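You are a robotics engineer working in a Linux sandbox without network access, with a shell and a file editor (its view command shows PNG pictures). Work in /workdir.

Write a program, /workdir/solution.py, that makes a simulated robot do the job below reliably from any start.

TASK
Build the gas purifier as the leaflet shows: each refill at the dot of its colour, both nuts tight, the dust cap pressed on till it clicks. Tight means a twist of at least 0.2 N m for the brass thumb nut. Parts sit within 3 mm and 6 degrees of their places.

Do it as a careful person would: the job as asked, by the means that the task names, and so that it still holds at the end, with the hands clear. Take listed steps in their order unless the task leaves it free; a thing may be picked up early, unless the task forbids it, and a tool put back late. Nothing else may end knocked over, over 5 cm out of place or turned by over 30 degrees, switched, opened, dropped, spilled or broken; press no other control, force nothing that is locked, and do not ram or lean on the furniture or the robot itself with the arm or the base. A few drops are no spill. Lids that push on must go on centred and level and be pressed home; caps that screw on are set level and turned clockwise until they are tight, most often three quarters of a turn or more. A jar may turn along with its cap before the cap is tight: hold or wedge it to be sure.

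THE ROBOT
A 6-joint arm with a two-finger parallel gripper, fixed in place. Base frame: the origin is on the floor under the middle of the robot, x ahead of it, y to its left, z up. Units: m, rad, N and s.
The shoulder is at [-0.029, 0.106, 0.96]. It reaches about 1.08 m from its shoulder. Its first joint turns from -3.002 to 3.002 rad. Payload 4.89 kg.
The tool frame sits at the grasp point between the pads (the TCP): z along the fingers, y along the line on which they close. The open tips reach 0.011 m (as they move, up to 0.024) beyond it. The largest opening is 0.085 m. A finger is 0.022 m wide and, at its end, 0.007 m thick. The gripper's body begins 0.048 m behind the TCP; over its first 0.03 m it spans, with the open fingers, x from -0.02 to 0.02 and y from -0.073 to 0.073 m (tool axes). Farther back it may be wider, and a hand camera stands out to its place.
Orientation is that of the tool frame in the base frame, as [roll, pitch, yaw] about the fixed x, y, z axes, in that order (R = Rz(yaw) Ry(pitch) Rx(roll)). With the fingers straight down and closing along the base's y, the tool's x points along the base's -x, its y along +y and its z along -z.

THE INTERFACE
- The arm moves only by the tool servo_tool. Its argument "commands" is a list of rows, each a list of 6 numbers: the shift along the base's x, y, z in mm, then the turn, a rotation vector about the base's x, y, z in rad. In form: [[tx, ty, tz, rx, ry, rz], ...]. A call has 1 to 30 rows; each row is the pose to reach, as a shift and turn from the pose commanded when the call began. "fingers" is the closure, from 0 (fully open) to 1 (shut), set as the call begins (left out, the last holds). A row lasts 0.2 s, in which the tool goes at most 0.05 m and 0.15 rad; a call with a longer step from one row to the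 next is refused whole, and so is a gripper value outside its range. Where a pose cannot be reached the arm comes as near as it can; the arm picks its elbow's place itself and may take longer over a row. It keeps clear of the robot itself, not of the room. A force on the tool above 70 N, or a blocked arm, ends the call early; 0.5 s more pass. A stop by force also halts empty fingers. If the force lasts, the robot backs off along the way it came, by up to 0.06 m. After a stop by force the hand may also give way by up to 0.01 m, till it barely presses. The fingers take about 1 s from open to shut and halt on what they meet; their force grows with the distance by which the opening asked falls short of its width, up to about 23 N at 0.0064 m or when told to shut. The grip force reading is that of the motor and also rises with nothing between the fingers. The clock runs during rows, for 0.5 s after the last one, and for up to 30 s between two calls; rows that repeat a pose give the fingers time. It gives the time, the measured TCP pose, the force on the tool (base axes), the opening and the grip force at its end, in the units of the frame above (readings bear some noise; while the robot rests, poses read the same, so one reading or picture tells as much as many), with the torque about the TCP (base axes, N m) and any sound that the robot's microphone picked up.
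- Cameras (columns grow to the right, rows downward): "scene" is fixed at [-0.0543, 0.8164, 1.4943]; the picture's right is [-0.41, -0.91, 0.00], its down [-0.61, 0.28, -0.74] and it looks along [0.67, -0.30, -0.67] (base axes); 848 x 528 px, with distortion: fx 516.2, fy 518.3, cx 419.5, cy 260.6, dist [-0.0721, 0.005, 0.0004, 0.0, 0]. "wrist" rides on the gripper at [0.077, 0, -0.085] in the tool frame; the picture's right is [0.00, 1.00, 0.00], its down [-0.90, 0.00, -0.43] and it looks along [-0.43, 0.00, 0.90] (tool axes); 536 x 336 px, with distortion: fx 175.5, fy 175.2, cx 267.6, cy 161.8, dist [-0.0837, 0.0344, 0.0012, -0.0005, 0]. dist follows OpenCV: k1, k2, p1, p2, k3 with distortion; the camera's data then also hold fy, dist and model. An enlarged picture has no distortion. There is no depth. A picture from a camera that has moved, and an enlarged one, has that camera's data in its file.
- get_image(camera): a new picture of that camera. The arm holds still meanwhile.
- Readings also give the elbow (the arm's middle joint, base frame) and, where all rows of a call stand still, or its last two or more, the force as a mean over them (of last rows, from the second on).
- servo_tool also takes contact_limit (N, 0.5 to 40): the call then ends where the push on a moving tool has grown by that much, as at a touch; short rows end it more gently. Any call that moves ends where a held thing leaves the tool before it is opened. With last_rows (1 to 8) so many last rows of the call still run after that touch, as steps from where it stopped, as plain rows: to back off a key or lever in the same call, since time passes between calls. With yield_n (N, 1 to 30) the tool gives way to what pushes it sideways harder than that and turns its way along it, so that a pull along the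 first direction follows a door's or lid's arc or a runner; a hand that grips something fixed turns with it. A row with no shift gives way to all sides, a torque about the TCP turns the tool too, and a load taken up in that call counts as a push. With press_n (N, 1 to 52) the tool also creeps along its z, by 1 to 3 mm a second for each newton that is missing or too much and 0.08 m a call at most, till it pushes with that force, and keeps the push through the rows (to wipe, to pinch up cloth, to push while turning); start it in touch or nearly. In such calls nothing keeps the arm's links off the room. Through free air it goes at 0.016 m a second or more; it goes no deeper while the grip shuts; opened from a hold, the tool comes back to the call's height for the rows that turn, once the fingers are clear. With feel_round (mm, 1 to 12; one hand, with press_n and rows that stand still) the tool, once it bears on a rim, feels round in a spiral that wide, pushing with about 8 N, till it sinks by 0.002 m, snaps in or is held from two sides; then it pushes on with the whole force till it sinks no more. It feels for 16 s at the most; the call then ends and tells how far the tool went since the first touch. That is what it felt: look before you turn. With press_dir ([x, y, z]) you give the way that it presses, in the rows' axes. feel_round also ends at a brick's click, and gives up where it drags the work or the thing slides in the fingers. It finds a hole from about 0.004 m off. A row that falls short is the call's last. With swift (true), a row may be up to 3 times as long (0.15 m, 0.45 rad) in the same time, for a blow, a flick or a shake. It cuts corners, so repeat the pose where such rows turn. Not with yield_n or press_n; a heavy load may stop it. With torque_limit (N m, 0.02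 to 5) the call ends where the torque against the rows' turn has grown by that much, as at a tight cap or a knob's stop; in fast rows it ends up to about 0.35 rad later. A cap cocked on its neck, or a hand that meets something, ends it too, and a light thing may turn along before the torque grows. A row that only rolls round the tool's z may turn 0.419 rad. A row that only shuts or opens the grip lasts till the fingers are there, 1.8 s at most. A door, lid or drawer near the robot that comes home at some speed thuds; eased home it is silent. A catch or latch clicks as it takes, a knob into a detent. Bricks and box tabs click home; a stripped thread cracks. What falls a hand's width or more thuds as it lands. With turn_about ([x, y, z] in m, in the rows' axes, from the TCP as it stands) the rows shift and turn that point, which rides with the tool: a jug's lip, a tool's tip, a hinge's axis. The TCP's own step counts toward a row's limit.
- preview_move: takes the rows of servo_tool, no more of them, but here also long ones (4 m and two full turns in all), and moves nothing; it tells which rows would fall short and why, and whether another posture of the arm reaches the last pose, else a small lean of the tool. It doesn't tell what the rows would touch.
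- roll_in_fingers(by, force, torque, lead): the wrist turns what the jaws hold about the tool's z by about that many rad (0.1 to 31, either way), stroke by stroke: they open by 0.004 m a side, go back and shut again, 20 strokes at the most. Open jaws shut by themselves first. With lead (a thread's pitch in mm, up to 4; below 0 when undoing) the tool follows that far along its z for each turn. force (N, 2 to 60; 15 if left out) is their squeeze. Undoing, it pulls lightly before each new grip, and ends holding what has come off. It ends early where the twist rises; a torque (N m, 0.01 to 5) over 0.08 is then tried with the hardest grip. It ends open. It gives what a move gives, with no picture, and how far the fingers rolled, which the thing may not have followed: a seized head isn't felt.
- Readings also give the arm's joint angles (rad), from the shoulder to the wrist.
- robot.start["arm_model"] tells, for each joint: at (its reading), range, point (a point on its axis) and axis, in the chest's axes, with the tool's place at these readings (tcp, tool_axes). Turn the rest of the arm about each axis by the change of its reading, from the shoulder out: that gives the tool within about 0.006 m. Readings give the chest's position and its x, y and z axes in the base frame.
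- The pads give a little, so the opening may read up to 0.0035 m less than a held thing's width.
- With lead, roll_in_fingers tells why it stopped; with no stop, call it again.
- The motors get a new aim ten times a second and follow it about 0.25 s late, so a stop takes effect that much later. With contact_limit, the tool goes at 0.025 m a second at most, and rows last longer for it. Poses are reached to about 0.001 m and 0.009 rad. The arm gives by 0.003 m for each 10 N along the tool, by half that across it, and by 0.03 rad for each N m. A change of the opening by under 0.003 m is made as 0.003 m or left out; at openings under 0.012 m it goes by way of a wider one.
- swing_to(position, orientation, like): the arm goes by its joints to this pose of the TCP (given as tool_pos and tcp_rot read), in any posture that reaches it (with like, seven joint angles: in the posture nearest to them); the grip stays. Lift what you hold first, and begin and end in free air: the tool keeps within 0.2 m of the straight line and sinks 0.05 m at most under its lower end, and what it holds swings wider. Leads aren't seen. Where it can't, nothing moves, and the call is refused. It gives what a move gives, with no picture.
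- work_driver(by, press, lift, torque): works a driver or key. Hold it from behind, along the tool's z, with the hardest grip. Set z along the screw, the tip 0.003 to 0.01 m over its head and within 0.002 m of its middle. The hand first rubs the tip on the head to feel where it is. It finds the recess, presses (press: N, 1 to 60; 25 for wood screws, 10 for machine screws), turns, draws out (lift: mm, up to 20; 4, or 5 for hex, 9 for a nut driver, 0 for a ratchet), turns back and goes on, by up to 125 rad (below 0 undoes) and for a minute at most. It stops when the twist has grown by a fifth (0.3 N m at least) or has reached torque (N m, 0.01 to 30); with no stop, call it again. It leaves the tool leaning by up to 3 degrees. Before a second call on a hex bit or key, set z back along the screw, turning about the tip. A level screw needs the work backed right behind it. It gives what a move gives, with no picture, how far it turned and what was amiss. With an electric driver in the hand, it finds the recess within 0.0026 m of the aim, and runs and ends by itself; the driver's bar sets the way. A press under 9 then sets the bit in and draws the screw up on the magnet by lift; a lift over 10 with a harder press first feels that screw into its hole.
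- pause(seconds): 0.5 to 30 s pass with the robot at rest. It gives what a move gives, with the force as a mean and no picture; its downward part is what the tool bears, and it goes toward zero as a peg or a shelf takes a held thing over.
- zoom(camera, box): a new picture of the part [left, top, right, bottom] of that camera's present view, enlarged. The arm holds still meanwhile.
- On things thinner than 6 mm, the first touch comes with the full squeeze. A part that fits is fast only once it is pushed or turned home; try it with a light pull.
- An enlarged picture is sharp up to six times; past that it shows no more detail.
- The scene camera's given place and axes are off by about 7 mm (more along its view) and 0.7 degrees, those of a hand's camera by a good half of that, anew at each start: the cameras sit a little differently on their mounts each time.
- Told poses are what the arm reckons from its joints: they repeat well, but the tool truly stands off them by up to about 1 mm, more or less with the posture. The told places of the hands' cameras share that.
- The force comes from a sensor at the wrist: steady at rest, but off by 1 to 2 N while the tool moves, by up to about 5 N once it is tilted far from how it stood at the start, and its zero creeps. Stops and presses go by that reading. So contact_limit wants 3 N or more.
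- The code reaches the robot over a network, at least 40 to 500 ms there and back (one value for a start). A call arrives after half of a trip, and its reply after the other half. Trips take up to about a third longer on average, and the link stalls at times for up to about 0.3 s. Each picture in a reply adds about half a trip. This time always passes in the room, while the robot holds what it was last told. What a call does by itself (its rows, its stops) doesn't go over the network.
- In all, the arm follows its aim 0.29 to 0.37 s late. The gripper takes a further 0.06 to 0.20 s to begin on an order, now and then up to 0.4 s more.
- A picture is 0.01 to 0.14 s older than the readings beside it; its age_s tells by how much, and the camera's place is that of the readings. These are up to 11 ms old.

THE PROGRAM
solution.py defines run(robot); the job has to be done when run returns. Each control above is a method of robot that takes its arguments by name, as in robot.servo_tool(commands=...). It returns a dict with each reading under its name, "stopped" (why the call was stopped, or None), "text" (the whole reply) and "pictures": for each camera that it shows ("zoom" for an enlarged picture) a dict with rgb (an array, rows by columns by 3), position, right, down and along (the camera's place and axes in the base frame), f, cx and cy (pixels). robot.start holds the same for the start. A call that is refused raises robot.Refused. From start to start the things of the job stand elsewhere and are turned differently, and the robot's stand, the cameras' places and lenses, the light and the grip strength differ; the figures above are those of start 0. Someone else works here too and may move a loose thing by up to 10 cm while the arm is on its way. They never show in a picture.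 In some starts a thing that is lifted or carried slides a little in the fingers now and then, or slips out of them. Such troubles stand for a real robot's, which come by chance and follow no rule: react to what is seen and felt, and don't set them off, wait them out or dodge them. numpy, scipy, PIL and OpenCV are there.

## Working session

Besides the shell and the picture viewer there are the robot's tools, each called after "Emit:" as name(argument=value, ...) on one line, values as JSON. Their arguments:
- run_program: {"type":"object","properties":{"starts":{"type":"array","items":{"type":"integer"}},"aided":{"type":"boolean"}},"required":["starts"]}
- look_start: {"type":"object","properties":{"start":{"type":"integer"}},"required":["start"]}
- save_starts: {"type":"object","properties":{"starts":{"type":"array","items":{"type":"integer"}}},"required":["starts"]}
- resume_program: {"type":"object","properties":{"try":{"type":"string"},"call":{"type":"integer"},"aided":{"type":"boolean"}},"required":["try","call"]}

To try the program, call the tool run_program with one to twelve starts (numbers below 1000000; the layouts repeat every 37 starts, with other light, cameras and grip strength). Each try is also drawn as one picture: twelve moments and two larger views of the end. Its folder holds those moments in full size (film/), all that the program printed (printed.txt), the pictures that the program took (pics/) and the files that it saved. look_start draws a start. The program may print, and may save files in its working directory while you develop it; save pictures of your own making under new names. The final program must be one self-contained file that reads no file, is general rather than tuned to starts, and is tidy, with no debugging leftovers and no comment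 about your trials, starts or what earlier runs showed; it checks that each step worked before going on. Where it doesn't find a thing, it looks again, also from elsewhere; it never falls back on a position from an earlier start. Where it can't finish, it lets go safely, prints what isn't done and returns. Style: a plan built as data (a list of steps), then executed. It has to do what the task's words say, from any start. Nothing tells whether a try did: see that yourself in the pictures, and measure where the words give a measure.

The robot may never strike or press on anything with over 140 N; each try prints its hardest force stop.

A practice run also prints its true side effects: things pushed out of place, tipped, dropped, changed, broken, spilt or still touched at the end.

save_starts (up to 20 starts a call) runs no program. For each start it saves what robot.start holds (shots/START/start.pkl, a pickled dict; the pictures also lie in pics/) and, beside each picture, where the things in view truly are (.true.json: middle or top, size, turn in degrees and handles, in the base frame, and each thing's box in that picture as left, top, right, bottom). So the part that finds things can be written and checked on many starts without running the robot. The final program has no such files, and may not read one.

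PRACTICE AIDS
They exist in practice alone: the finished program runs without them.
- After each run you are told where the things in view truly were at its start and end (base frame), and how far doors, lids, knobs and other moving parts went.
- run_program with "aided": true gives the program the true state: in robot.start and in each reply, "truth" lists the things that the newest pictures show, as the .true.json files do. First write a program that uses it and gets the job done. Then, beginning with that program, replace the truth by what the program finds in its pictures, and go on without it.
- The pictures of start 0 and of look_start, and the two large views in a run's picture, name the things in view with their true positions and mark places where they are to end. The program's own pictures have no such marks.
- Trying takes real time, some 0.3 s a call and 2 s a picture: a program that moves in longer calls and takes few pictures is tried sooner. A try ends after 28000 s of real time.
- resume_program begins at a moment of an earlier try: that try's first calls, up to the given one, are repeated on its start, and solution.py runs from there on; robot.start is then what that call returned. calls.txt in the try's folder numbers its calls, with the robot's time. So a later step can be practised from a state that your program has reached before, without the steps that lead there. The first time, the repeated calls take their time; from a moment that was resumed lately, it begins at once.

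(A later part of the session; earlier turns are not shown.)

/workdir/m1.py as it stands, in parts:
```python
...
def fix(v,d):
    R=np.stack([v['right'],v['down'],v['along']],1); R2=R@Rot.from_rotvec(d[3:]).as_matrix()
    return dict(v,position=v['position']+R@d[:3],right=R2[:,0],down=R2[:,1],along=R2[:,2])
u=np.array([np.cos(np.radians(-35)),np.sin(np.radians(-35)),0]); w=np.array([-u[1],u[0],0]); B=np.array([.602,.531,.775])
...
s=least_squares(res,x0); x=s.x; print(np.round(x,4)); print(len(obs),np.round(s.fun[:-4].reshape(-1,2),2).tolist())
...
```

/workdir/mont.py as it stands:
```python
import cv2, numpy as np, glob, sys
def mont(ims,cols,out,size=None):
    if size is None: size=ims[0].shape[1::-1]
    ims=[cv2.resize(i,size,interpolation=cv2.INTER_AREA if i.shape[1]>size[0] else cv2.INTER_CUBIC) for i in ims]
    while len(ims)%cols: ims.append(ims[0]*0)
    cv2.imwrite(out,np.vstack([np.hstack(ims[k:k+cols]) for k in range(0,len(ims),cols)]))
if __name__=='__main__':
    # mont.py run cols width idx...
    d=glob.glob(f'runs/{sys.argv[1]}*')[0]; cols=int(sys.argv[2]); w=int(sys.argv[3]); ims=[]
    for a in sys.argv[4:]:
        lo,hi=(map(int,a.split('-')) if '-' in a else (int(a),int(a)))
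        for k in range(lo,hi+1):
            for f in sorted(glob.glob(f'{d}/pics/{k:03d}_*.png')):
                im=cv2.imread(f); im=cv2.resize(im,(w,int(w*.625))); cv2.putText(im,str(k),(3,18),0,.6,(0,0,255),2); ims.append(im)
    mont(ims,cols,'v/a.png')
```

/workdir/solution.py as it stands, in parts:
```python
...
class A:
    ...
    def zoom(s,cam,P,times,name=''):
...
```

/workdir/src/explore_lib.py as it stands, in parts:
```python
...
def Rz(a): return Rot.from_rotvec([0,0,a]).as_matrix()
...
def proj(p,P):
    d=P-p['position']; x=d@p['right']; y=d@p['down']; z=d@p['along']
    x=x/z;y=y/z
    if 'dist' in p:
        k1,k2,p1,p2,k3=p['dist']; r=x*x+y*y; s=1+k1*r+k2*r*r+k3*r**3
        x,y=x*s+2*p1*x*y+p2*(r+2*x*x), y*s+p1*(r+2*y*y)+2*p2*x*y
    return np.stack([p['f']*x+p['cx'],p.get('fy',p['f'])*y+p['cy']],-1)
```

```bash
cd /workdir; cat > m2.py <<'E'
exec(open('m1.py').read().split('obs=[]')[0])
x=pickle.load(open('v/x.pkl','rb'))
W={i:fix(L6[i],x[:6]) for i in range(13,25)}
def fr(g): o=x[6+3*g:9+3*g]; return np.array([o[0],o[1],.775]),Rz(o[2])
def ray(v,u): d=v['along']+v['right']*(u[0]-v['cx'])/v['f']+v['down']*(u[1]-v['cy'])/v['f']; return d/np.linalg.norm(d)
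# scene camera: shift so that dots agree
o0,R0=fr(0); s=L6[3]; im=s['rgb'].astype(float); r,g,b=im[...,0],im[...,1],im[...,2]; cs=[]
for m in [(b-r>45),(g-r>35)&(g-b>25),(im.max(2)<85)]:
    n,lab,st,c=cv2.connectedComponentsWithStats(m.astype(np.uint8)); cs.append(c[1+np.argmax(st[1:,4])])
f=lambda d:np.concatenate([proj(fix(s,d),o0+R0@[(k-1)*.06,0,0])-cs[k] for k in range(3)]+[d[:3]/.007*.3,d[3:]/.012*.3])
ds=least_squares(f,np.zeros(6)); print(ds.x,ds.fun[:6]); S={i:fix(L6[i],ds.x) for i in range(7)}
def ortho(v,o,a,b,ra,rb,px=.0001,step=5,gam=1):
    A_,B_=np.meshgrid(np.arange(ra[0],ra[1],px*1000),np.arange(rb[1],rb[0],-px*1000))
    m=proj(v,o+A_[...,None]*a/1000+B_[...,None]*b/1000).astype(np.float32)
    im=cv2.remap(v['rgb'][...,::-1],m[...,0],m[...,1],cv2.INTER_CUBIC); im=(255*(im/255.)**gam).astype(np.uint8); g=im.copy()
    for t in range(int(np.ceil(ra[0]/step))*step,int(ra[1]),step):
        X=int(round((t-ra[0])/px/1000)); cv2.line(g,(X,0),(X,5000),(0,0,255),1); 
        if t%(2*step)==0: cv2.putText(im,str(t),(X-8,10),0,.35,(255,0,0))
    for t in range(int(np.ceil(rb[0]/step))*step,int(rb[1]),step):
        Y=int(round((rb[1]-t)/px/1000)); cv2.line(g,(0,Y),(5000,Y),(0,0,255),1)
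        if t%(2*step)==0: cv2.putText(im,str(t),(0,Y),0,.35,(255,0,0))
    return cv2.addWeighted(im,.7,g,.3,0)
if __name__=='__main__':
    o1,R1=fr(1)
    a=ortho(W[13],o0,R0[:,0],R0[:,1],(-145,135),(-25,85),px=.00017)
    b=ortho(W[20],o1,R1[:,0],R1[:,1],(-145,135),(-25,85),px=.00017)
    cv2.imwrite('v/a.png',np.vstack([a,b]))
E
python3 m2.py
```

```text
[ 0.00250817 -0.00213792  0.0037      0.00547292 -0.00623482 -0.01002375] [ 0.02659968 -0.02157386  0.00438411  0.04011243 -0.03163025 -0.01953202]
```

View /workdir/v/a.png

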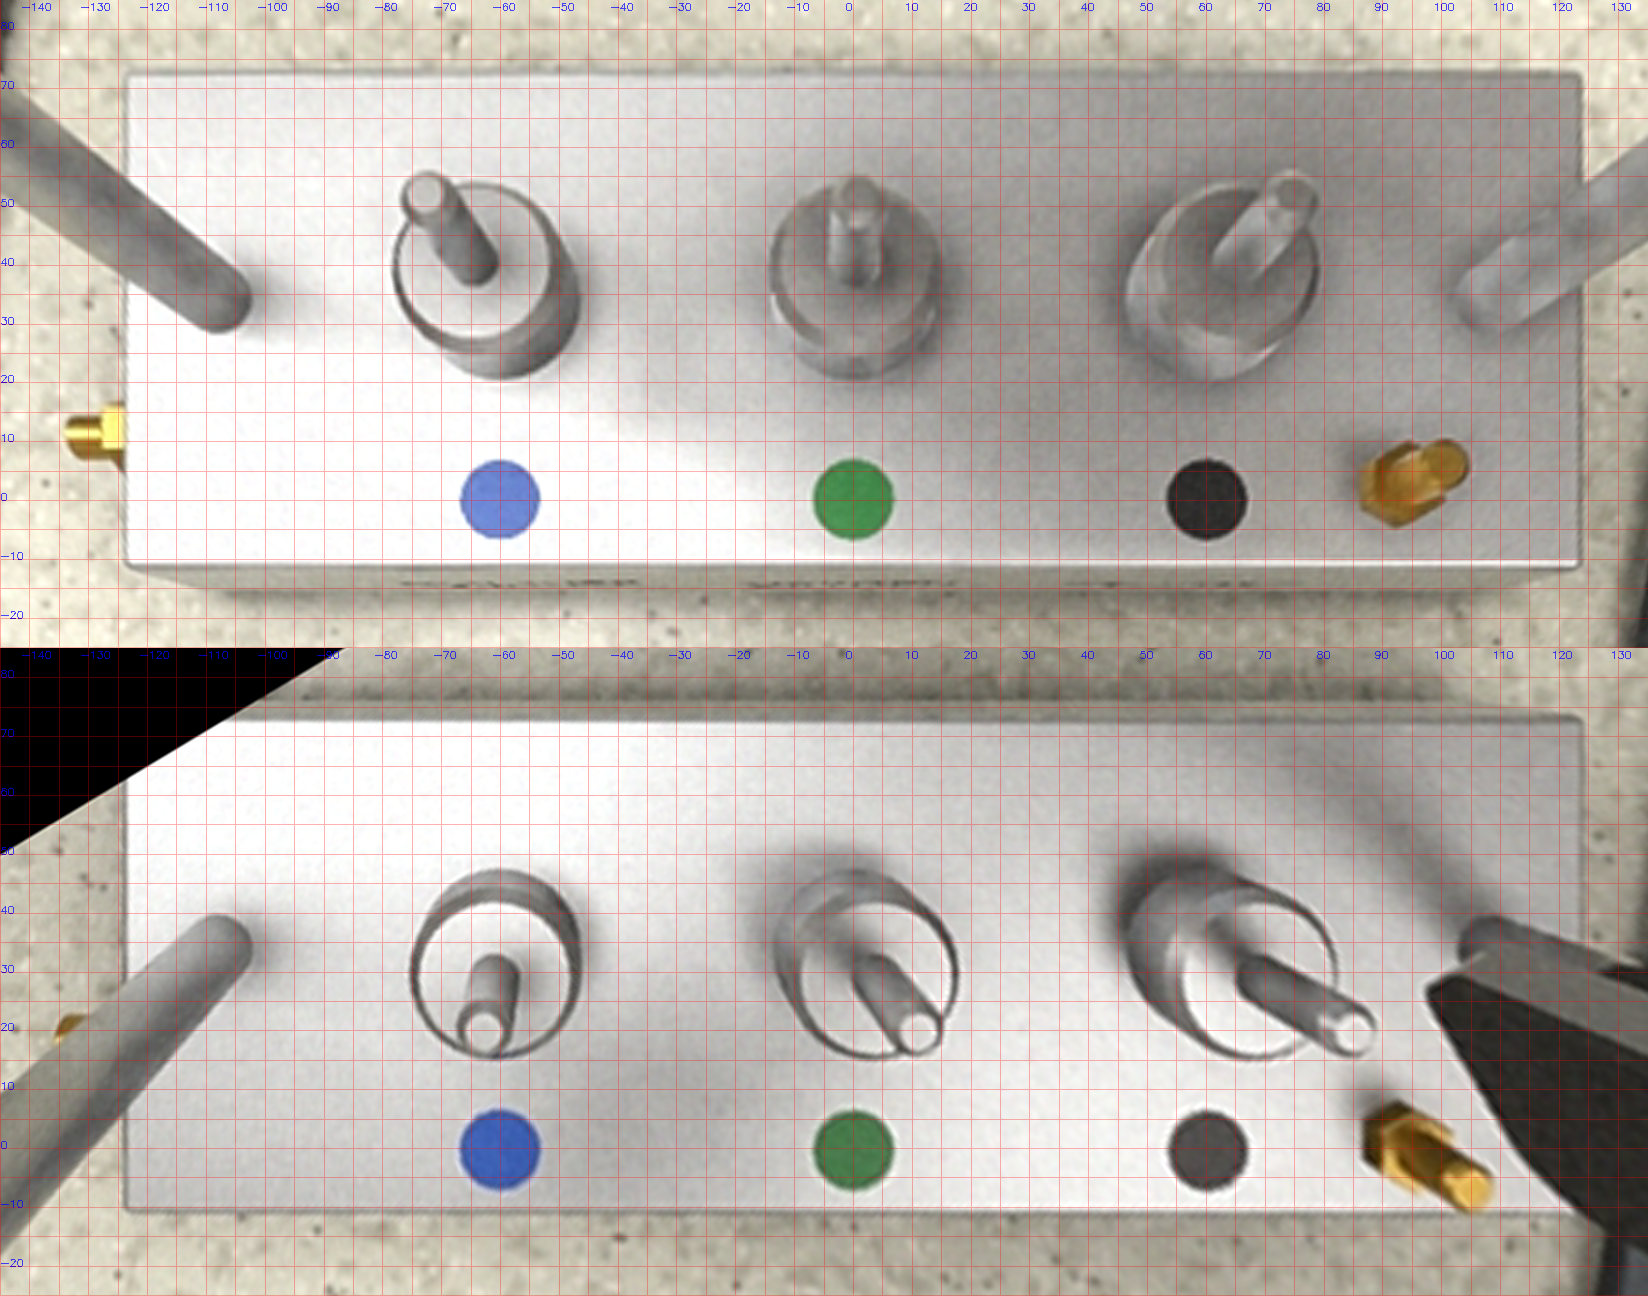

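```bash
cd /workdir; cat > m3.py <<'E'
exec(open('m2.py').read().split("if __name__")[0])
def hit(v,u,z): d=ray(v,u); return v['position']+d*(z-v['position'][2])/d[2]
def side(v,P,rz,ra=(-22,22),px=.0001,step=2,gam=.8):
    d=P-v['position']; d[2]=0; d/=np.linalg.norm(d); a=np.array([d[1],-d[0],0])
    return ortho(v,np.array([P[0],P[1],.75]),a,np.array([0,0,1.]),ra,rz,px,step,gam)
def tri(vs):
    A=np.zeros((3,3)); b=np.zeros(3)
    for v,u in vs:
        d=ray(v,u); M=np.eye(3)-np.outer(d,d); A+=M; b+=M@v['position']
    return np.linalg.solve(A,b)
W5={i:fix(L5[i],x[:6]) for i in range(4,13)}
nut=tri([(S[1],(1159-848,299)),(W[22],(241,1239-996))]); print('nut',nut)
cap=tri([(S[1],(1299-848,203)),(W[23],(787-536,1243-996))]); print('cap',cap)
head=tri([(S[0],(363,274)),(W5[7],(278,495-332))]); print('head',head)
for a,b in (((1237-848,417),(1532-1072,1095-996)),((1332-848,351),(1439-1072,1132-996)),((1444-848,273),(1335-1072,1175-996)),((1551-848,199),(1243-1072,1213-996)),((1632-848,142),(1177-1072,1240-996))): print('bar',tri([(S[1],a),(W[24],b)]))
ims=[side(S[3],o0+R0@[-.06,.034,0],(10,66)),side(S[2],o0+R0@[.092,.002,0],(10,66)),side(S[2],o0+R0@[-.108,.034,0],(130,186)),side(S[0],head,(-10,46)),
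 side(S[1],nut,(-10,46)),side(S[1],cap,(-10,46)),side(S[5],np.array([.343,.682,0]),(-10,46)),side(S[5],np.array([.392,.732,0]),(-10,46))]
mont(ims,4,'v/a.png')
E
python3 m3.py
```

```text
[ 0.00250817 -0.00213792  0.0037      0.00547292 -0.00623482 -0.01002375] [ 0.02659968 -0.02157386  0.00438411  0.04011243 -0.03163025 -0.01953202]
nut [0.72329748 0.350504   0.77107579]
cap [0.77791513 0.29783168 0.77105694]
head [0.76795739 0.3960839  0.77961241]
bar [0.66151234 0.33517075 0.77599177]
bar [0.69497642 0.30104732 0.77633934]
bar [0.73789377 0.2586239  0.77592652]
bar [0.7812536  0.21580344 0.77527518]
bar [0.81616043 0.18148425 0.77467218]
```

View /workdir/v/a.png

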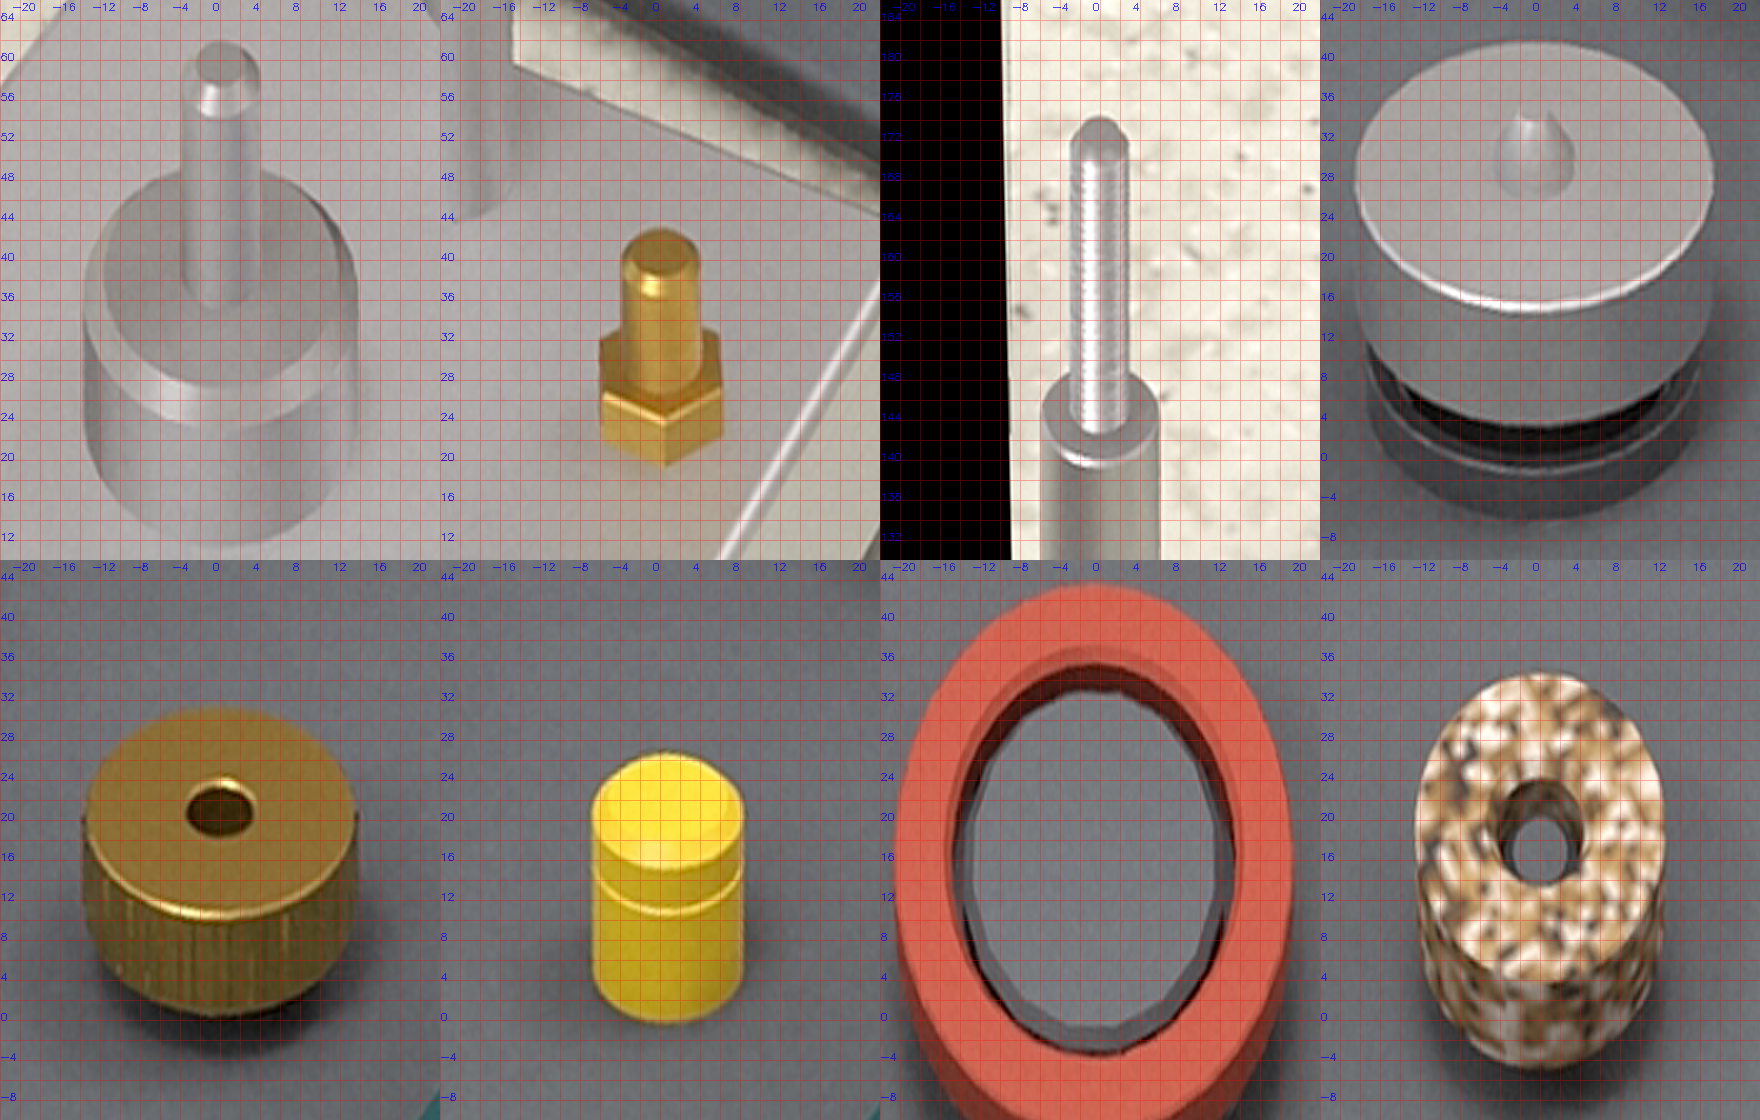

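```bash
cd /workdir; df -h . | tail -1
cat > src/10_geometry.py <<'E'
"""Builds the gas purifier in the order of its leaflet.

The job is a list of steps (PLAN). For each step the part is found with the cameras, gripped,
measured in the fingers, set in place by sight and touch, and checked there.
"""
from dataclasses import dataclass, field
from functools import cached_property, lru_cache

import cv2
import numpy as np
from scipy.spatial.transform import Rotation

MM = 0.001
DEG = np.pi / 180
X, Y, Z = np.eye(3)


class Trouble(Exception):
    """An action did not go as it should."""


# ---------------------------------------------------------------------------------------------
# Geometry
# ---------------------------------------------------------------------------------------------

def norm(v):
    return np.sqrt((v * v).sum(-1))


def unit(v):
    return v / (norm(v)[..., None] + 1e-12)


def wrap(angle):
    return (angle + np.pi) % (2 * np.pi) - np.pi


def heading(angle):
    return np.array([np.cos(angle), np.sin(angle), 0.0])


def bearing(v):
    return np.arctan2(v[1], v[0])


def angle_between(a, b):
    return np.arctan2(norm(np.cross(a, b)), a @ b)


def turn(vector):
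    return cv2.Rodrigues(np.asarray(vector, float))[0]


def turn_vector(matrix):
    return Rotation.from_matrix(matrix).as_rotvec()


def swing(a, b):
    """The least turn that takes the direction a to b."""
    axis = np.cross(a, b)
    if norm(axis) < 1e-9:
        axis = np.cross(a, X if abs(a[0]) < 0.9 else Y)
    return turn(unit(axis) * angle_between(a, b))


def frame(origin=(0, 0, 0), axes=np.eye(3)):
    pose = np.eye(4)
    pose[:3, :3], pose[:3, 3] = axes, origin
    return pose


def axes_from(x, z):
    x = unit(x - z * (x @ z))
    return np.stack([x, np.cross(z, x), z], 1)


def inverse(pose):
    return frame(-pose[:3, 3] @ pose[:3, :3], pose[:3, :3].T)


def apply(pose, points):
    return np.asarray(points) @ pose[:3, :3].T + pose[:3, 3]


def shifted(pose, by):
    return frame(pose[:3, 3] + by, pose[:3, :3])


def turned(pose, rotation, about):
    return frame(about + rotation @ (pose[:3, 3] - about), rotation @ pose[:3, :3])


def circle(centre, radius, count=None):
    """Points and tangents of a circle about the z axis."""
    angle = np.linspace(0, 2 * np.pi, count or int(np.clip(radius / (0.3 * MM), 16, 60)), False)
    cos, sin = np.cos(angle), np.sin(angle)
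    return centre + radius * np.stack([cos, sin, 0 * cos], 1), np.stack([-sin, cos, 0 * cos], 1)


def line(start, end):
    """Points and tangents of a straight line."""
    count = int(np.clip(norm(end - start) / (2 * MM), 2, 40))
    points = start + ((np.arange(count) + 0.5) / count)[:, None] * (end - start)
    return points, np.tile(unit(end - start), (count, 1))


def slab(start, step, half):
    """Where the rays start + t * step enter and leave the range from -half to half."""
    step = np.where(np.abs(step) < 1e-9, 1e-9, step)
    a, b = (-half - start) / step, (half - start) / step
    return np.minimum(a, b), np.maximum(a, b)


class Box:
    """A box, given by its ranges in mm, turned about its middle."""

    def __init__(self, x, y, z, rotation=(0, 0, 0)):
        ranges = np.array([x, y, z]) * MM
        self.pose = frame(ranges.mean(1), turn(rotation))
        self.half = np.abs(ranges[:, 1] - ranges[:, 0]) / 2
        self.back = inverse(self.pose)
        self.corners = apply(self.pose, (np.indices((2, 2, 2)).reshape(3, 8).T * 2 - 1) * self.half)

    def distance(self, points):
        out = np.abs(apply(self.back, points)) - self.half
        return norm(np.maximum(out, 0)) + np.minimum(out.max(-1), 0)

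    def blocks(self, points, eye, margin):
        start = apply(self.back, points)
        enter, leave = slab(start, apply(self.back, eye) - start, self.half + margin)
        return np.minimum(leave.min(-1), 1) > np.maximum(enter.max(-1), 0)

    def edges(self, eye):
        return [line(self.corners[a], self.corners[a | bit])
                for a in range(8) for bit in (1, 2, 4) if not a & bit]

    def skin(self, spacing):
        grids = [np.linspace(-h, h, int(np.ceil(2 * h / spacing)) + 1) for h in self.half]
        points = np.stack(np.meshgrid(*grids), -1).reshape(-1, 3)
        return apply(self.pose, points[np.isclose(np.abs(points), self.half).any(1)])


class Tube:
    """An upright cylinder, with a bore or without; sizes in mm."""

    def __init__(self, radius, z, at=(0, 0), bore=0):
        self.radius, self.bore = radius * MM, bore * MM
        self.middle = np.array([*at, (z[0] + z[1]) / 2]) * MM
        self.half = (z[1] - z[0]) / 2 * MM
        self.corners = np.concatenate([circle(self.middle + s * self.half * Z, self.radius, 16)[0]
                                       for s in (-1, 1)])

    def distance(self, points):
        local = points - self.middle
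        out = np.stack([norm(local[..., :2]) - self.radius, np.abs(local[..., 2]) - self.half], -1)
        return norm(np.maximum(out, 0)) + np.minimum(out.max(-1), 0)

    def blocks(self, points, eye, margin):
        start, step = points - self.middle, eye - points
        speed = (step[:, :2] ** 2).sum(1) + 1e-12
        nearest = -(start[:, :2] * step[:, :2]).sum(1) / speed
        miss = norm(start[:, :2] + nearest[:, None] * step[:, :2])

        def within(radius):
            width = np.sqrt(np.maximum(radius ** 2 - miss ** 2, 0) / speed)
            return nearest - width, nearest + width

        enter, leave = slab(start[:, 2], step[:, 2], self.half + margin)
        near, far = within(self.radius + margin)
        enter, leave = np.maximum(np.maximum(enter, near), 0), np.minimum(np.minimum(leave, far), 1)
        near, far = within(max(self.bore - margin, 0) if self.bore else 0)
        return (leave > enter) & ((enter < near) | (leave > far))

    def edges(self, eye):
        ends = [self.middle - self.half * Z, self.middle + self.half * Z]
        found = [circle(end, r) for end in ends for r in (self.radius, self.bore) if r]
        level = (eye - self.middle) * [1, 1, 0]
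        if norm(level) > 1.05 * self.radius:
            for side in (-1, 1):
                angle = bearing(level) + side * np.arccos(self.radius / norm(level))
                found.append(line(*(end + self.radius * heading(angle) for end in ends)))
        return found

    def skin(self, spacing):
        heights = np.linspace(-self.half, self.half, int(np.ceil(2 * self.half / spacing)) + 1)
        count = int(2 * np.pi * self.radius / spacing) + 6
        return np.concatenate([circle(self.middle + z * Z, self.radius, count)[0] for z in heights])

E
cat > src/30_arm.py <<'E'

# ---------------------------------------------------------------------------------------------
# The arm and the hand
# ---------------------------------------------------------------------------------------------

FULL_OPENING = 85 * MM
ROW_SHIFT, ROW_TURN, ROW_ROLL = 48 * MM, 0.145, 0.4
LINK_RADIUS = 48 * MM


def fingertip(opening):
    """How far the fingertips reach beyond the TCP."""
    return np.sqrt((57.15 * MM) ** 2 - (opening / 2 - 5.2 * MM) ** 2) - 32.4 * MM


def link(start, end, half_width):
    """A finger's link between two (y, z) points, in mm."""
    start, end = np.array(start), np.array(end)
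    (y, z), half = (start + end) / 2, norm(end - start) / 2 + 4
    return Box((-half_width, half_width), (y - half, y + half), (z - 6, z + 6),
               bearing(end - start) * X)


@lru_cache(None)
def hand_solids(opening_mm):
    """The hand in the tool frame: fingers and palm first, then the body and the camera."""
    half, tip = opening_mm / 2, fingertip(opening_mm * MM) / MM
    knuckle_y, knuckle_z = (np.interp(opening_mm, (0, 38, 85), v)
                            for v in ((57, 62, 63.5), (-65, -75, -89)))
    solids = []
    for s in (-1, 1):
        solids += [Box((-11, 11), (s * half, s * (half + 7)), (tip - 38, tip)),
                   Box((-8, 8), (s * (half + 7), s * (half + 13.5)), (tip - 45, tip - 6)),
                   link((s * (half + 7.5), tip - 44), (s * (half + 26), tip - 50), 14),
                   link((s * (half + 26), tip - 50), (s * knuckle_y, knuckle_z), 14),
                   link((s * 12.7, -79), (s * (half + 7.5), tip - 44), 19)]
    return solids + [Box((-15, 15), (-42, 42), (-103, -50)),
                     Tube(38, (-190, -103)),
                     Box((-55, -31), (-15, 15), (-123, -85)),
                     Box((34, 74), (-6, 6), (-121, -110), -25 * DEG * Y),
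                     Box((68, 94), (-14, 14), (-114, -87), -25 * DEG * Y)]


@lru_cache(None)
def hand_skin(opening_mm):
    return np.concatenate([solid.skin(6 * MM) for solid in hand_solids(opening_mm)])


class Linkage:
    """The arm's inverse kinematics, in the elbow-up posture in which it starts."""

    def __init__(self, start):
        model = start["arm_model"]
        point, across = np.array(model["point"]), np.array(model["axis"][1])

        def gap(a, b):
            return norm(np.cross(b - a, across))

        self.root = point[0] + start["chest position"]
        self.upper, self.fore = gap(point[1], point[3]), gap(point[3], point[4])
        self.offset, self.wrist = (point[5] - point[0]) @ across, abs((point[6] - point[5]) @ model["axis"][5])
        self.hand = abs((model["tcp"] - point[5]) @ model["axis"][6])
        self.roll_limit = model["range"][6][1] - 0.1

    def solve(self, tool):
        """(first joint, last joint, points along the arm), or None where the pose is out of reach."""
        x, z = tool[:3, 0], tool[:3, 2]
        centre = tool[:3, 3] - self.hand * z - self.root
        if norm(centre[:2]) < 0.27:
            return None
        first = bearing(centre) - np.arcsin(self.offset / norm(centre[:2]))
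        out, across = heading(first), heading(first + np.pi / 2)
        if abs(z @ across) > 0.9:
            return None
        pivot = unit(np.cross(z, across))
        wrist = centre - self.wrist * pivot - self.offset * across
        span = norm(wrist)
        last = np.arctan2(-x @ np.cross(z, pivot), -x @ pivot)
        if not 0.25 < span < self.upper + self.fore - 12 * MM or abs(last) > self.roll_limit:
            return None
        lean = np.arctan2(wrist @ out, wrist[2]) - np.arccos(
            (self.upper ** 2 + span ** 2 - self.fore ** 2) / (2 * self.upper * span))
        elbow = self.upper * (np.sin(lean) * out + np.cos(lean) * Z)
        knee = wrist + self.offset * across
        bones = [(elbow, wrist), (wrist - 0.02 * across, knee), (knee - 0.02 * pivot, centre),
                 (centre - 0.02 * z, centre + 0.03 * z)]
        points = [np.linspace(a, b, int(norm(b - a) / 0.025) + 2) for a, b in bones]
        return first, last, np.concatenate(points) + self.root

    def blend(self, start, end):
        """The straight way between two poses, as a function; the wrist keeps within its range."""
        leans = [swing(-Z, pose[:3, 2]) for pose in (start, end)]
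        spins = [bearing(lean.T @ pose[:3, 0]) for lean, pose in zip(leans, (start, end))]
        spin = wrap(spins[1] - spins[0])
        a, b = self.solve(start), self.solve(end)
        if a and b:
            spin += 2 * np.pi * np.round((b[0] - a[0] - b[1] + a[1] - spin) / (2 * np.pi))
        lean_a, lean_b = (turn_vector(lean) for lean in leans)

        def at(s):
            axes = turn(lean_a + s * (lean_b - lean_a)) @ axes_from(heading(spins[0] + s * spin), -Z)
            return frame(start[:3, 3] + s * (end[:3, 3] - start[:3, 3]), axes)

        return at, norm(end[:3, 3] - start[:3, 3]), np.hypot(spin, norm(lean_b - lean_a)) * 1.05

    def rows(self, way, shift=ROW_SHIFT, rotation=ROW_TURN):
        """Poses along a list of waypoints, a row's length apart at most."""
        poses = []
        for start, end in zip(way, way[1:]):
            at, length, angle = self.blend(start, end)
            count = max(1, int(np.ceil(max(length / shift, angle / rotation))))
            poses += [at(k / count) for k in range(1, count + 1)]
        return poses


class Arm:
    """Moves the robot and keeps its latest readings."""

    def __init__(self, robot):
        self.robot = robot
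        self.linkage = Linkage(robot.start)
        self.read(robot.start)
        self.asked = FULL_OPENING

    def read(self, reply):
        self.reply = reply
        self.tool = frame(reply["tool_pos"], Rotation.from_euler("xyz", reply["tcp_rot"]).as_matrix())
        self.opening = reply["opening"]
        self.force, self.torque = np.array(reply["contact_force"]), np.array(reply["torque"])
        return reply["stopped"]

    def run_rows(self, poses, opening=None, **options):
        """Goes through the poses; returns why it stopped early, or None."""
        if opening is not None:
            self.asked = float(np.clip(opening, 0, FULL_OPENING))
            options["fingers"] = 1 - self.asked / FULL_OPENING
        origin = self.tool
        for first in range(0, len(poses), 30):
            batch = poses[first:first + 30]
            commands = [[*((pose - origin)[:3, 3] / MM).tolist(),
                         *turn_vector(pose[:3, :3] @ origin[:3, :3].T).tolist()] for pose in batch]
            stopped = self.read(self.robot.servo_tool(commands=commands, **options))
            if stopped:
                return stopped
            origin = batch[-1]
        return None

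    def move(self, *way, shift=ROW_SHIFT, rest=1, **options):
        poses = self.linkage.rows([self.tool, *way], shift)
        return self.run_rows(poses + poses[-1:] * rest, **options)

    def roll(self, angle, step=ROW_ROLL, **options):
        """Turns the hand about its own axis."""
        count = int(np.ceil(abs(angle) / step))
        poses = [self.tool @ frame(axes=turn(angle * k / count * Z)) for k in range(1, count + 1)]
        return self.run_rows(poses + poses[-1:], **options)

    def set_fingers(self, opening):
        return self.run_rows([self.tool], opening)

E
cat > src/40_views.py <<'E'

# ---------------------------------------------------------------------------------------------
# Pictures
# ---------------------------------------------------------------------------------------------

def camera_pose(picture):
    return frame(picture["position"], np.stack([picture[k] for k in ("right", "down", "along")], 1))


class Camera:
    """One of the two cameras. Its pose is how it truly sits against the place that it is told at."""

    def __init__(self, arm, name):
        self.arm, self.name, self.lens = arm, name, arm.robot.start["pictures"][name]
        self.mount = camera_pose(self.lens)
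        if name == "wrist":
            self.mount = inverse(arm.tool) @ self.mount
        self.pose = np.eye(4)
        self.white = np.ones(3)

    def shoot(self, points=None):
        """An enlarged picture that takes in the points, or the whole field."""
        size = np.array(self.lens["rgb"].shape[1::-1])
        low, high = np.zeros(2), size
        if points is not None:
            told = self.arm.tool @ self.mount if self.name == "wrist" else self.mount
            local = apply(inverse(told @ self.pose), points)
            flat = local[:, :2] / np.maximum(local[:, 2:], 0.3 * norm(local)[:, None])
            square = np.minimum((flat ** 2).sum(1, keepdims=True), 2)
            flat *= 1 + self.lens["dist"][0] * square + self.lens["dist"][1] * square ** 2
            pixels = np.clip(flat * self.lens["f"] + [self.lens["cx"], self.lens["cy"]], 0, size)
            low, high = pixels.min(0), pixels.max(0)
        half = size * np.clip(((high - low) / size).max(), 1 / 6, 0.98) / 2
        middle = np.clip((low + high) / 2, half, size - half)
        box = np.rint(np.r_[middle - half, middle + half]).astype(int).tolist()
        return View(self, self.arm.robot.zoom(camera=self.name, box=box)["pictures"]["zoom"],
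                    self.arm.tool, self.arm.opening)

E
cat > src/dev_collect.py <<'E'
import pickle
class View:
    log=[]
    def __init__(s,cam,pic,tool,opening):
        d={k:v for k,v in pic.items() if k!='rgb'}; d.update(name=cam.name,tool=tool,opening=opening,tag=View.tag); View.log.append(d)
def run(robot):
    arm=Arm(robot); W=Camera(arm,'wrist'); S=Camera(arm,'scene')
    T={}
    for t in robot.start['truth']: T.setdefault(t['name'],[]).append(t)
    b=T['purifier base'][0]; B=frame(np.r_[b['centre'][:2],.75],turn(b['yaw']*DEG*Z))@frame([.008,-.031,0])
    R=[np.array(t['centre']) for t in T['red seal ring']]; M=frame(np.r_[R[1][:2],.75],axes_from(R[2]-R[0],Z))
    View.tag='first'; S.shoot()
    dots=apply(B,[[x,y,.025] for x in (-.09,.09) for y in (-.03,.03)]); G=apply(B,[0,0,.025])
    def aim(target,az,lean,dist,off):
        # camera at dist from target, on side az, 'lean' from the vertical; target 'off' above the optical axis
        ray=-(np.sin(lean)*heading(az)+np.cos(lean)*Z); tilt=lean+off-25.5*DEG
        z=-(np.sin(tilt)*heading(az)+np.cos(tilt)*Z); A=axes_from(heading(az),z)
        return frame(target-dist*ray-A@W.mount[:3,3],A)
    home=bearing(G-arm.linkage.root)+np.pi
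    View.tag='cal'
    arm.move(frame(G+[0,0,.21],axes_from(heading(home+110*DEG),-Z))); W.shoot(dots)
    for k in range(2):
        arm.roll(110*DEG); W.shoot(dots)
    for az,lean in ((home-60*DEG,40),(home+40*DEG,-2)):
        s=arm.move(aim(G,az,lean*DEG,.36,0)); W.shoot(dots)
        if s: print(s)
    for i,u in enumerate((-.02,.22,.46,.68)):
        View.tag='survey'
        P=apply(M,[u,.13,0]); az=bearing(P-arm.linkage.root)+np.pi
        pose=aim(P,az,24*DEG,.42,10*DEG)
        if not arm.linkage.solve(pose): print('unreach',u)
        s=arm.move(pose)
        if s: print(s)
        cam=arm.tool@W.mount
        for x0,x1 in ((-1.05,.35),(-.35,1.05)): W.shoot(apply(cam,[[x0,-.64,1],[x1,.27,1]]))
        View.tag='scene'
        for (u0,u1) in {0:[(.45,.85)],3:[(-.22,.2),(.12,.52)]}.get(i,[]):
            S.shoot(apply(M,[[a,b,c] for a in (u0,u1) for b,c in ((-.1,0),(.36,.08))]))
    pickle.dump(dict(log=View.log,truth=robot.start['truth'],start={k:v for k,v in robot.start.items() if k!='pictures'}),open('log.pkl','wb'))
E
cat src/10_geometry.py src/30_arm.py src/40_views.py src/dev_collect.py > solution.py
```

```text
/dev/vda        252G  1.6G   80G   2% /
```

Emit:
run_program(starts=[14,31], aided=true)

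```text
start 14: the program ran to its end; ended at 25 s after 26 calls; force stops 0; side effects: none; picture: runs/007_start14/film.png
truly, at the start (base frame, m): purifier base middle [0.622, 0.541, 0.838], turned -45.0 degrees; red seal ring middle [0.281, 0.729, 0.768], turned -46.0 degrees; bronze frit middle [0.332, 0.778, 0.768], turned -46.0 degrees; blue moisture refill middle [0.614, 0.726, 0.762], turned -98.0 degrees; clear sleeve middle [0.839, 0.566, 0.801], turned 12.0 degrees; sleeve head middle [0.786, 0.453, 0.772], turned -140.0 degrees; red seal ring middle [0.333, 0.675, 0.768], turned -46.0 degrees; bronze frit middle [0.384, 0.723, 0.768], turned -46.0 degrees; green oxygen refill middle [0.347, 0.913, 0.762], turned 42.0 degrees; clear sleeve middle [0.756, 0.543, 0.801], turned 112.0 degrees; sleeve head middle [0.863, 0.369, 0.772], turned -45.0 degrees; red seal ring middle [0.385, 0.621, 0.768], turned -46.0 degrees; bronze frit middle [0.436, 0.669, 0.768], turned -46.0 degrees; black hydrocarbon refill middle [0.436, 0.815, 0.794], turned 41.0 degrees; clear sleeve middle [0.953, 0.477, 0.767], turned 135.0 degrees; sleeve head middle [0.877, 0.29, 0.772], turned -45.0 degrees
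truly, at the end (base frame, m): purifier base middle [0.622, 0.541, 0.838], turned -45.0 degrees; red seal ring middle [0.281, 0.729, 0.768], turned -46.0 degrees; bronze frit middle [0.332, 0.778, 0.768], turned -46.0 degrees; blue moisture refill middle [0.614, 0.726, 0.762], turned -98.0 degrees; clear sleeve middle [0.839, 0.566, 0.801], turned 12.0 degrees; sleeve head middle [0.786, 0.453, 0.772], turned -140.0 degrees; red seal ring middle [0.333, 0.675, 0.768], turned -46.0 degrees; bronze frit middle [0.384, 0.723, 0.768], turned -46.0 degrees; green oxygen refill middle [0.347, 0.913, 0.762], turned 42.0 degrees; clear sleeve middle [0.756, 0.543, 0.801], turned 112.0 degrees; sleeve head middle [0.863, 0.369, 0.772], turned -45.0 degrees; red seal ring middle [0.385, 0.621, 0.768], turned -46.0 degrees; bronze frit middle [0.436, 0.669, 0.768], turned -46.0 degrees; black hydrocarbon refill middle [0.436, 0.815, 0.794], turned 41.0 degrees; clear sleeve middle [0.953, 0.477, 0.767], turned 135.0 degrees; sleeve head middle [0.877, 0.29, 0.772], turned -45.0 degrees

start 31: the program ran to its end; ended at 26 s after 26 calls; force stops 0; side effects: none; picture: runs/007_start31/film.png
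truly, at the start (base frame, m): purifier base middle [0.461, 0.466, 0.838], turned -135.0 degrees; red seal ring middle [0.148, 0.665, 0.768], turned -45.0 degrees; bronze frit middle [0.198, 0.714, 0.768], turned -45.0 degrees; blue moisture refill middle [0.392, 0.718, 0.794], turned -20.0 degrees; clear sleeve middle [0.669, 0.49, 0.801], turned -169.0 degrees; sleeve head middle [0.629, 0.325, 0.772], turned -45.0 degrees; red seal ring middle [0.202, 0.612, 0.768], turned -45.0 degrees; bronze frit middle [0.251, 0.661, 0.768], turned -45.0 degrees; green oxygen refill middle [0.308, 0.857, 0.773], turned -28.0 degrees; clear sleeve middle [0.682, 0.379, 0.809], turned 179.0 degrees; sleeve head middle [0.682, 0.272, 0.772], turned -45.0 degrees; red seal ring middle [0.255, 0.559, 0.768], turned -45.0 degrees; bronze frit middle [0.304, 0.608, 0.768], turned -45.0 degrees; black hydrocarbon refill middle [0.315, 0.725, 0.794], turned -45.0 degrees; clear sleeve middle [0.851, 0.165, 0.767], turned -139.0 degrees; sleeve head middle [0.735, 0.219, 0.772], turned -45.0 degrees
truly, at the end (base frame, m): purifier base middle [0.461, 0.466, 0.838], turned -135.0 degrees; red seal ring middle [0.148, 0.665, 0.768], turned -45.0 degrees; bronze frit middle [0.198, 0.714, 0.768], turned -45.0 degrees; blue moisture refill middle [0.392, 0.718, 0.794], turned -20.0 degrees; clear sleeve middle [0.669, 0.49, 0.801], turned -169.0 degrees; sleeve head middle [0.629, 0.325, 0.772], turned -45.0 degrees; red seal ring middle [0.202, 0.612, 0.768], turned -45.0 degrees; bronze frit middle [0.251, 0.661, 0.768], turned -45.0 degrees; green oxygen refill middle [0.308, 0.857, 0.773], turned -28.0 degrees; clear sleeve middle [0.682, 0.379, 0.809], turned 179.0 degrees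; sleeve head middle [0.682, 0.272, 0.772], turned -45.0 degrees; red seal ring middle [0.255, 0.559, 0.768], turned -45.0 degrees; bronze frit middle [0.304, 0.608, 0.768], turned -45.0 degrees; black hydrocarbon refill middle [0.315, 0.725, 0.794], turned -45.0 degrees; clear sleeve middle [0.851, 0.165, 0.767], turned -139.0 degrees; sleeve head middle [0.735, 0.219, 0.772], turned -45.0 degrees
```

```bash
cd /workdir; ls runs; ls -la --time-style=full-iso runs/*start14/ runs/*start31 | grep -E "calls|solution|film.png"; python3 mont.py 007 4 480 1-40
```

```text
003_start9
004_start9
005_start9
006_start9
007_start14
007_start31
-rw-r--r-- 1 agent agent     428 1970-01-01 00:00:00.000000000 +0000 calls.txt
-rw-r--r-- 1 agent agent 1194869 1970-01-01 00:00:00.000000000 +0000 film.png
-rw-r--r-- 1 agent agent   17955 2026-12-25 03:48:57.451836447 +0000 solution.py
-rw-r--r-- 1 agent agent     428 1970-01-01 00:00:00.000000000 +0000 calls.txt
-rw-r--r-- 1 agent agent 1237890 1970-01-01 00:00:00.000000000 +0000 film.png
-rw-r--r-- 1 agent agent   17955 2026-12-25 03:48:57.427837887 +0000 solution.py
```

View /workdir/v/a.png

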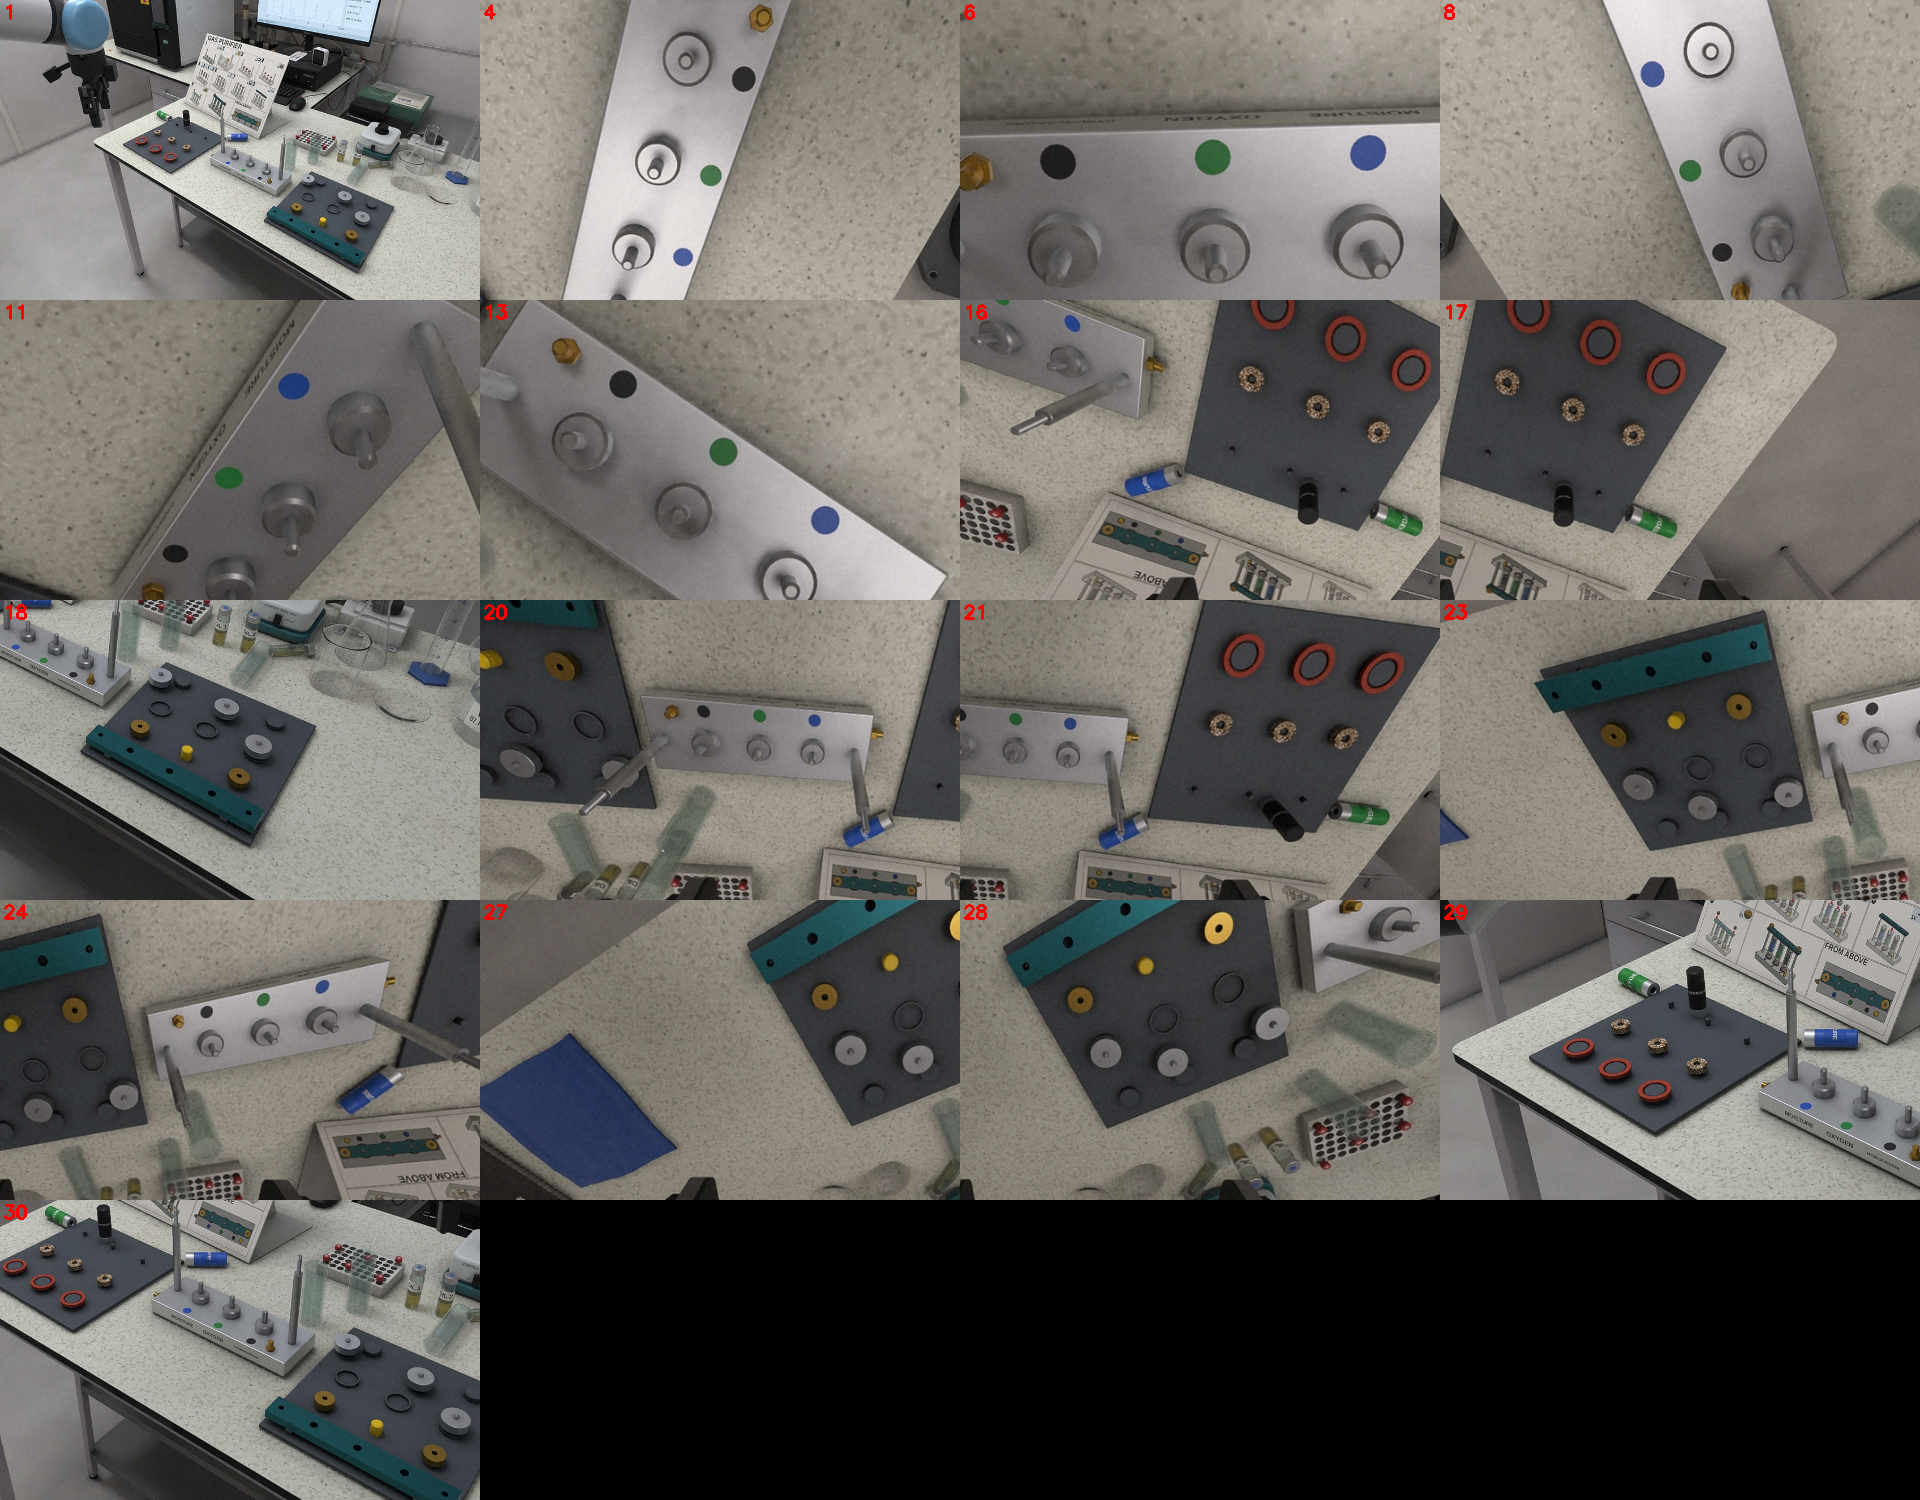

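```bash
cd /workdir; sed -i 's/P=apply(M,\[u,.13,0\])/P=apply(M,[u,.17,0])/; s/pose=aim(P,az,24\*DEG,.42,10\*DEG)/pose=aim(P,az,29*DEG,.44,9*DEG)/; s/\[\[x0,-.64,1\],\[x1,.27,1\]\]/[[x0,-.68,1],[x1,.33,1]]/; s/((-.1,0),(.36,.08))/((-.1,0),(.4,.09))/' src/dev_collect.py; cat src/10_geometry.py src/30_arm.py src/40_views.py src/dev_collect.py > solution.py
```

```text
(no output)
```

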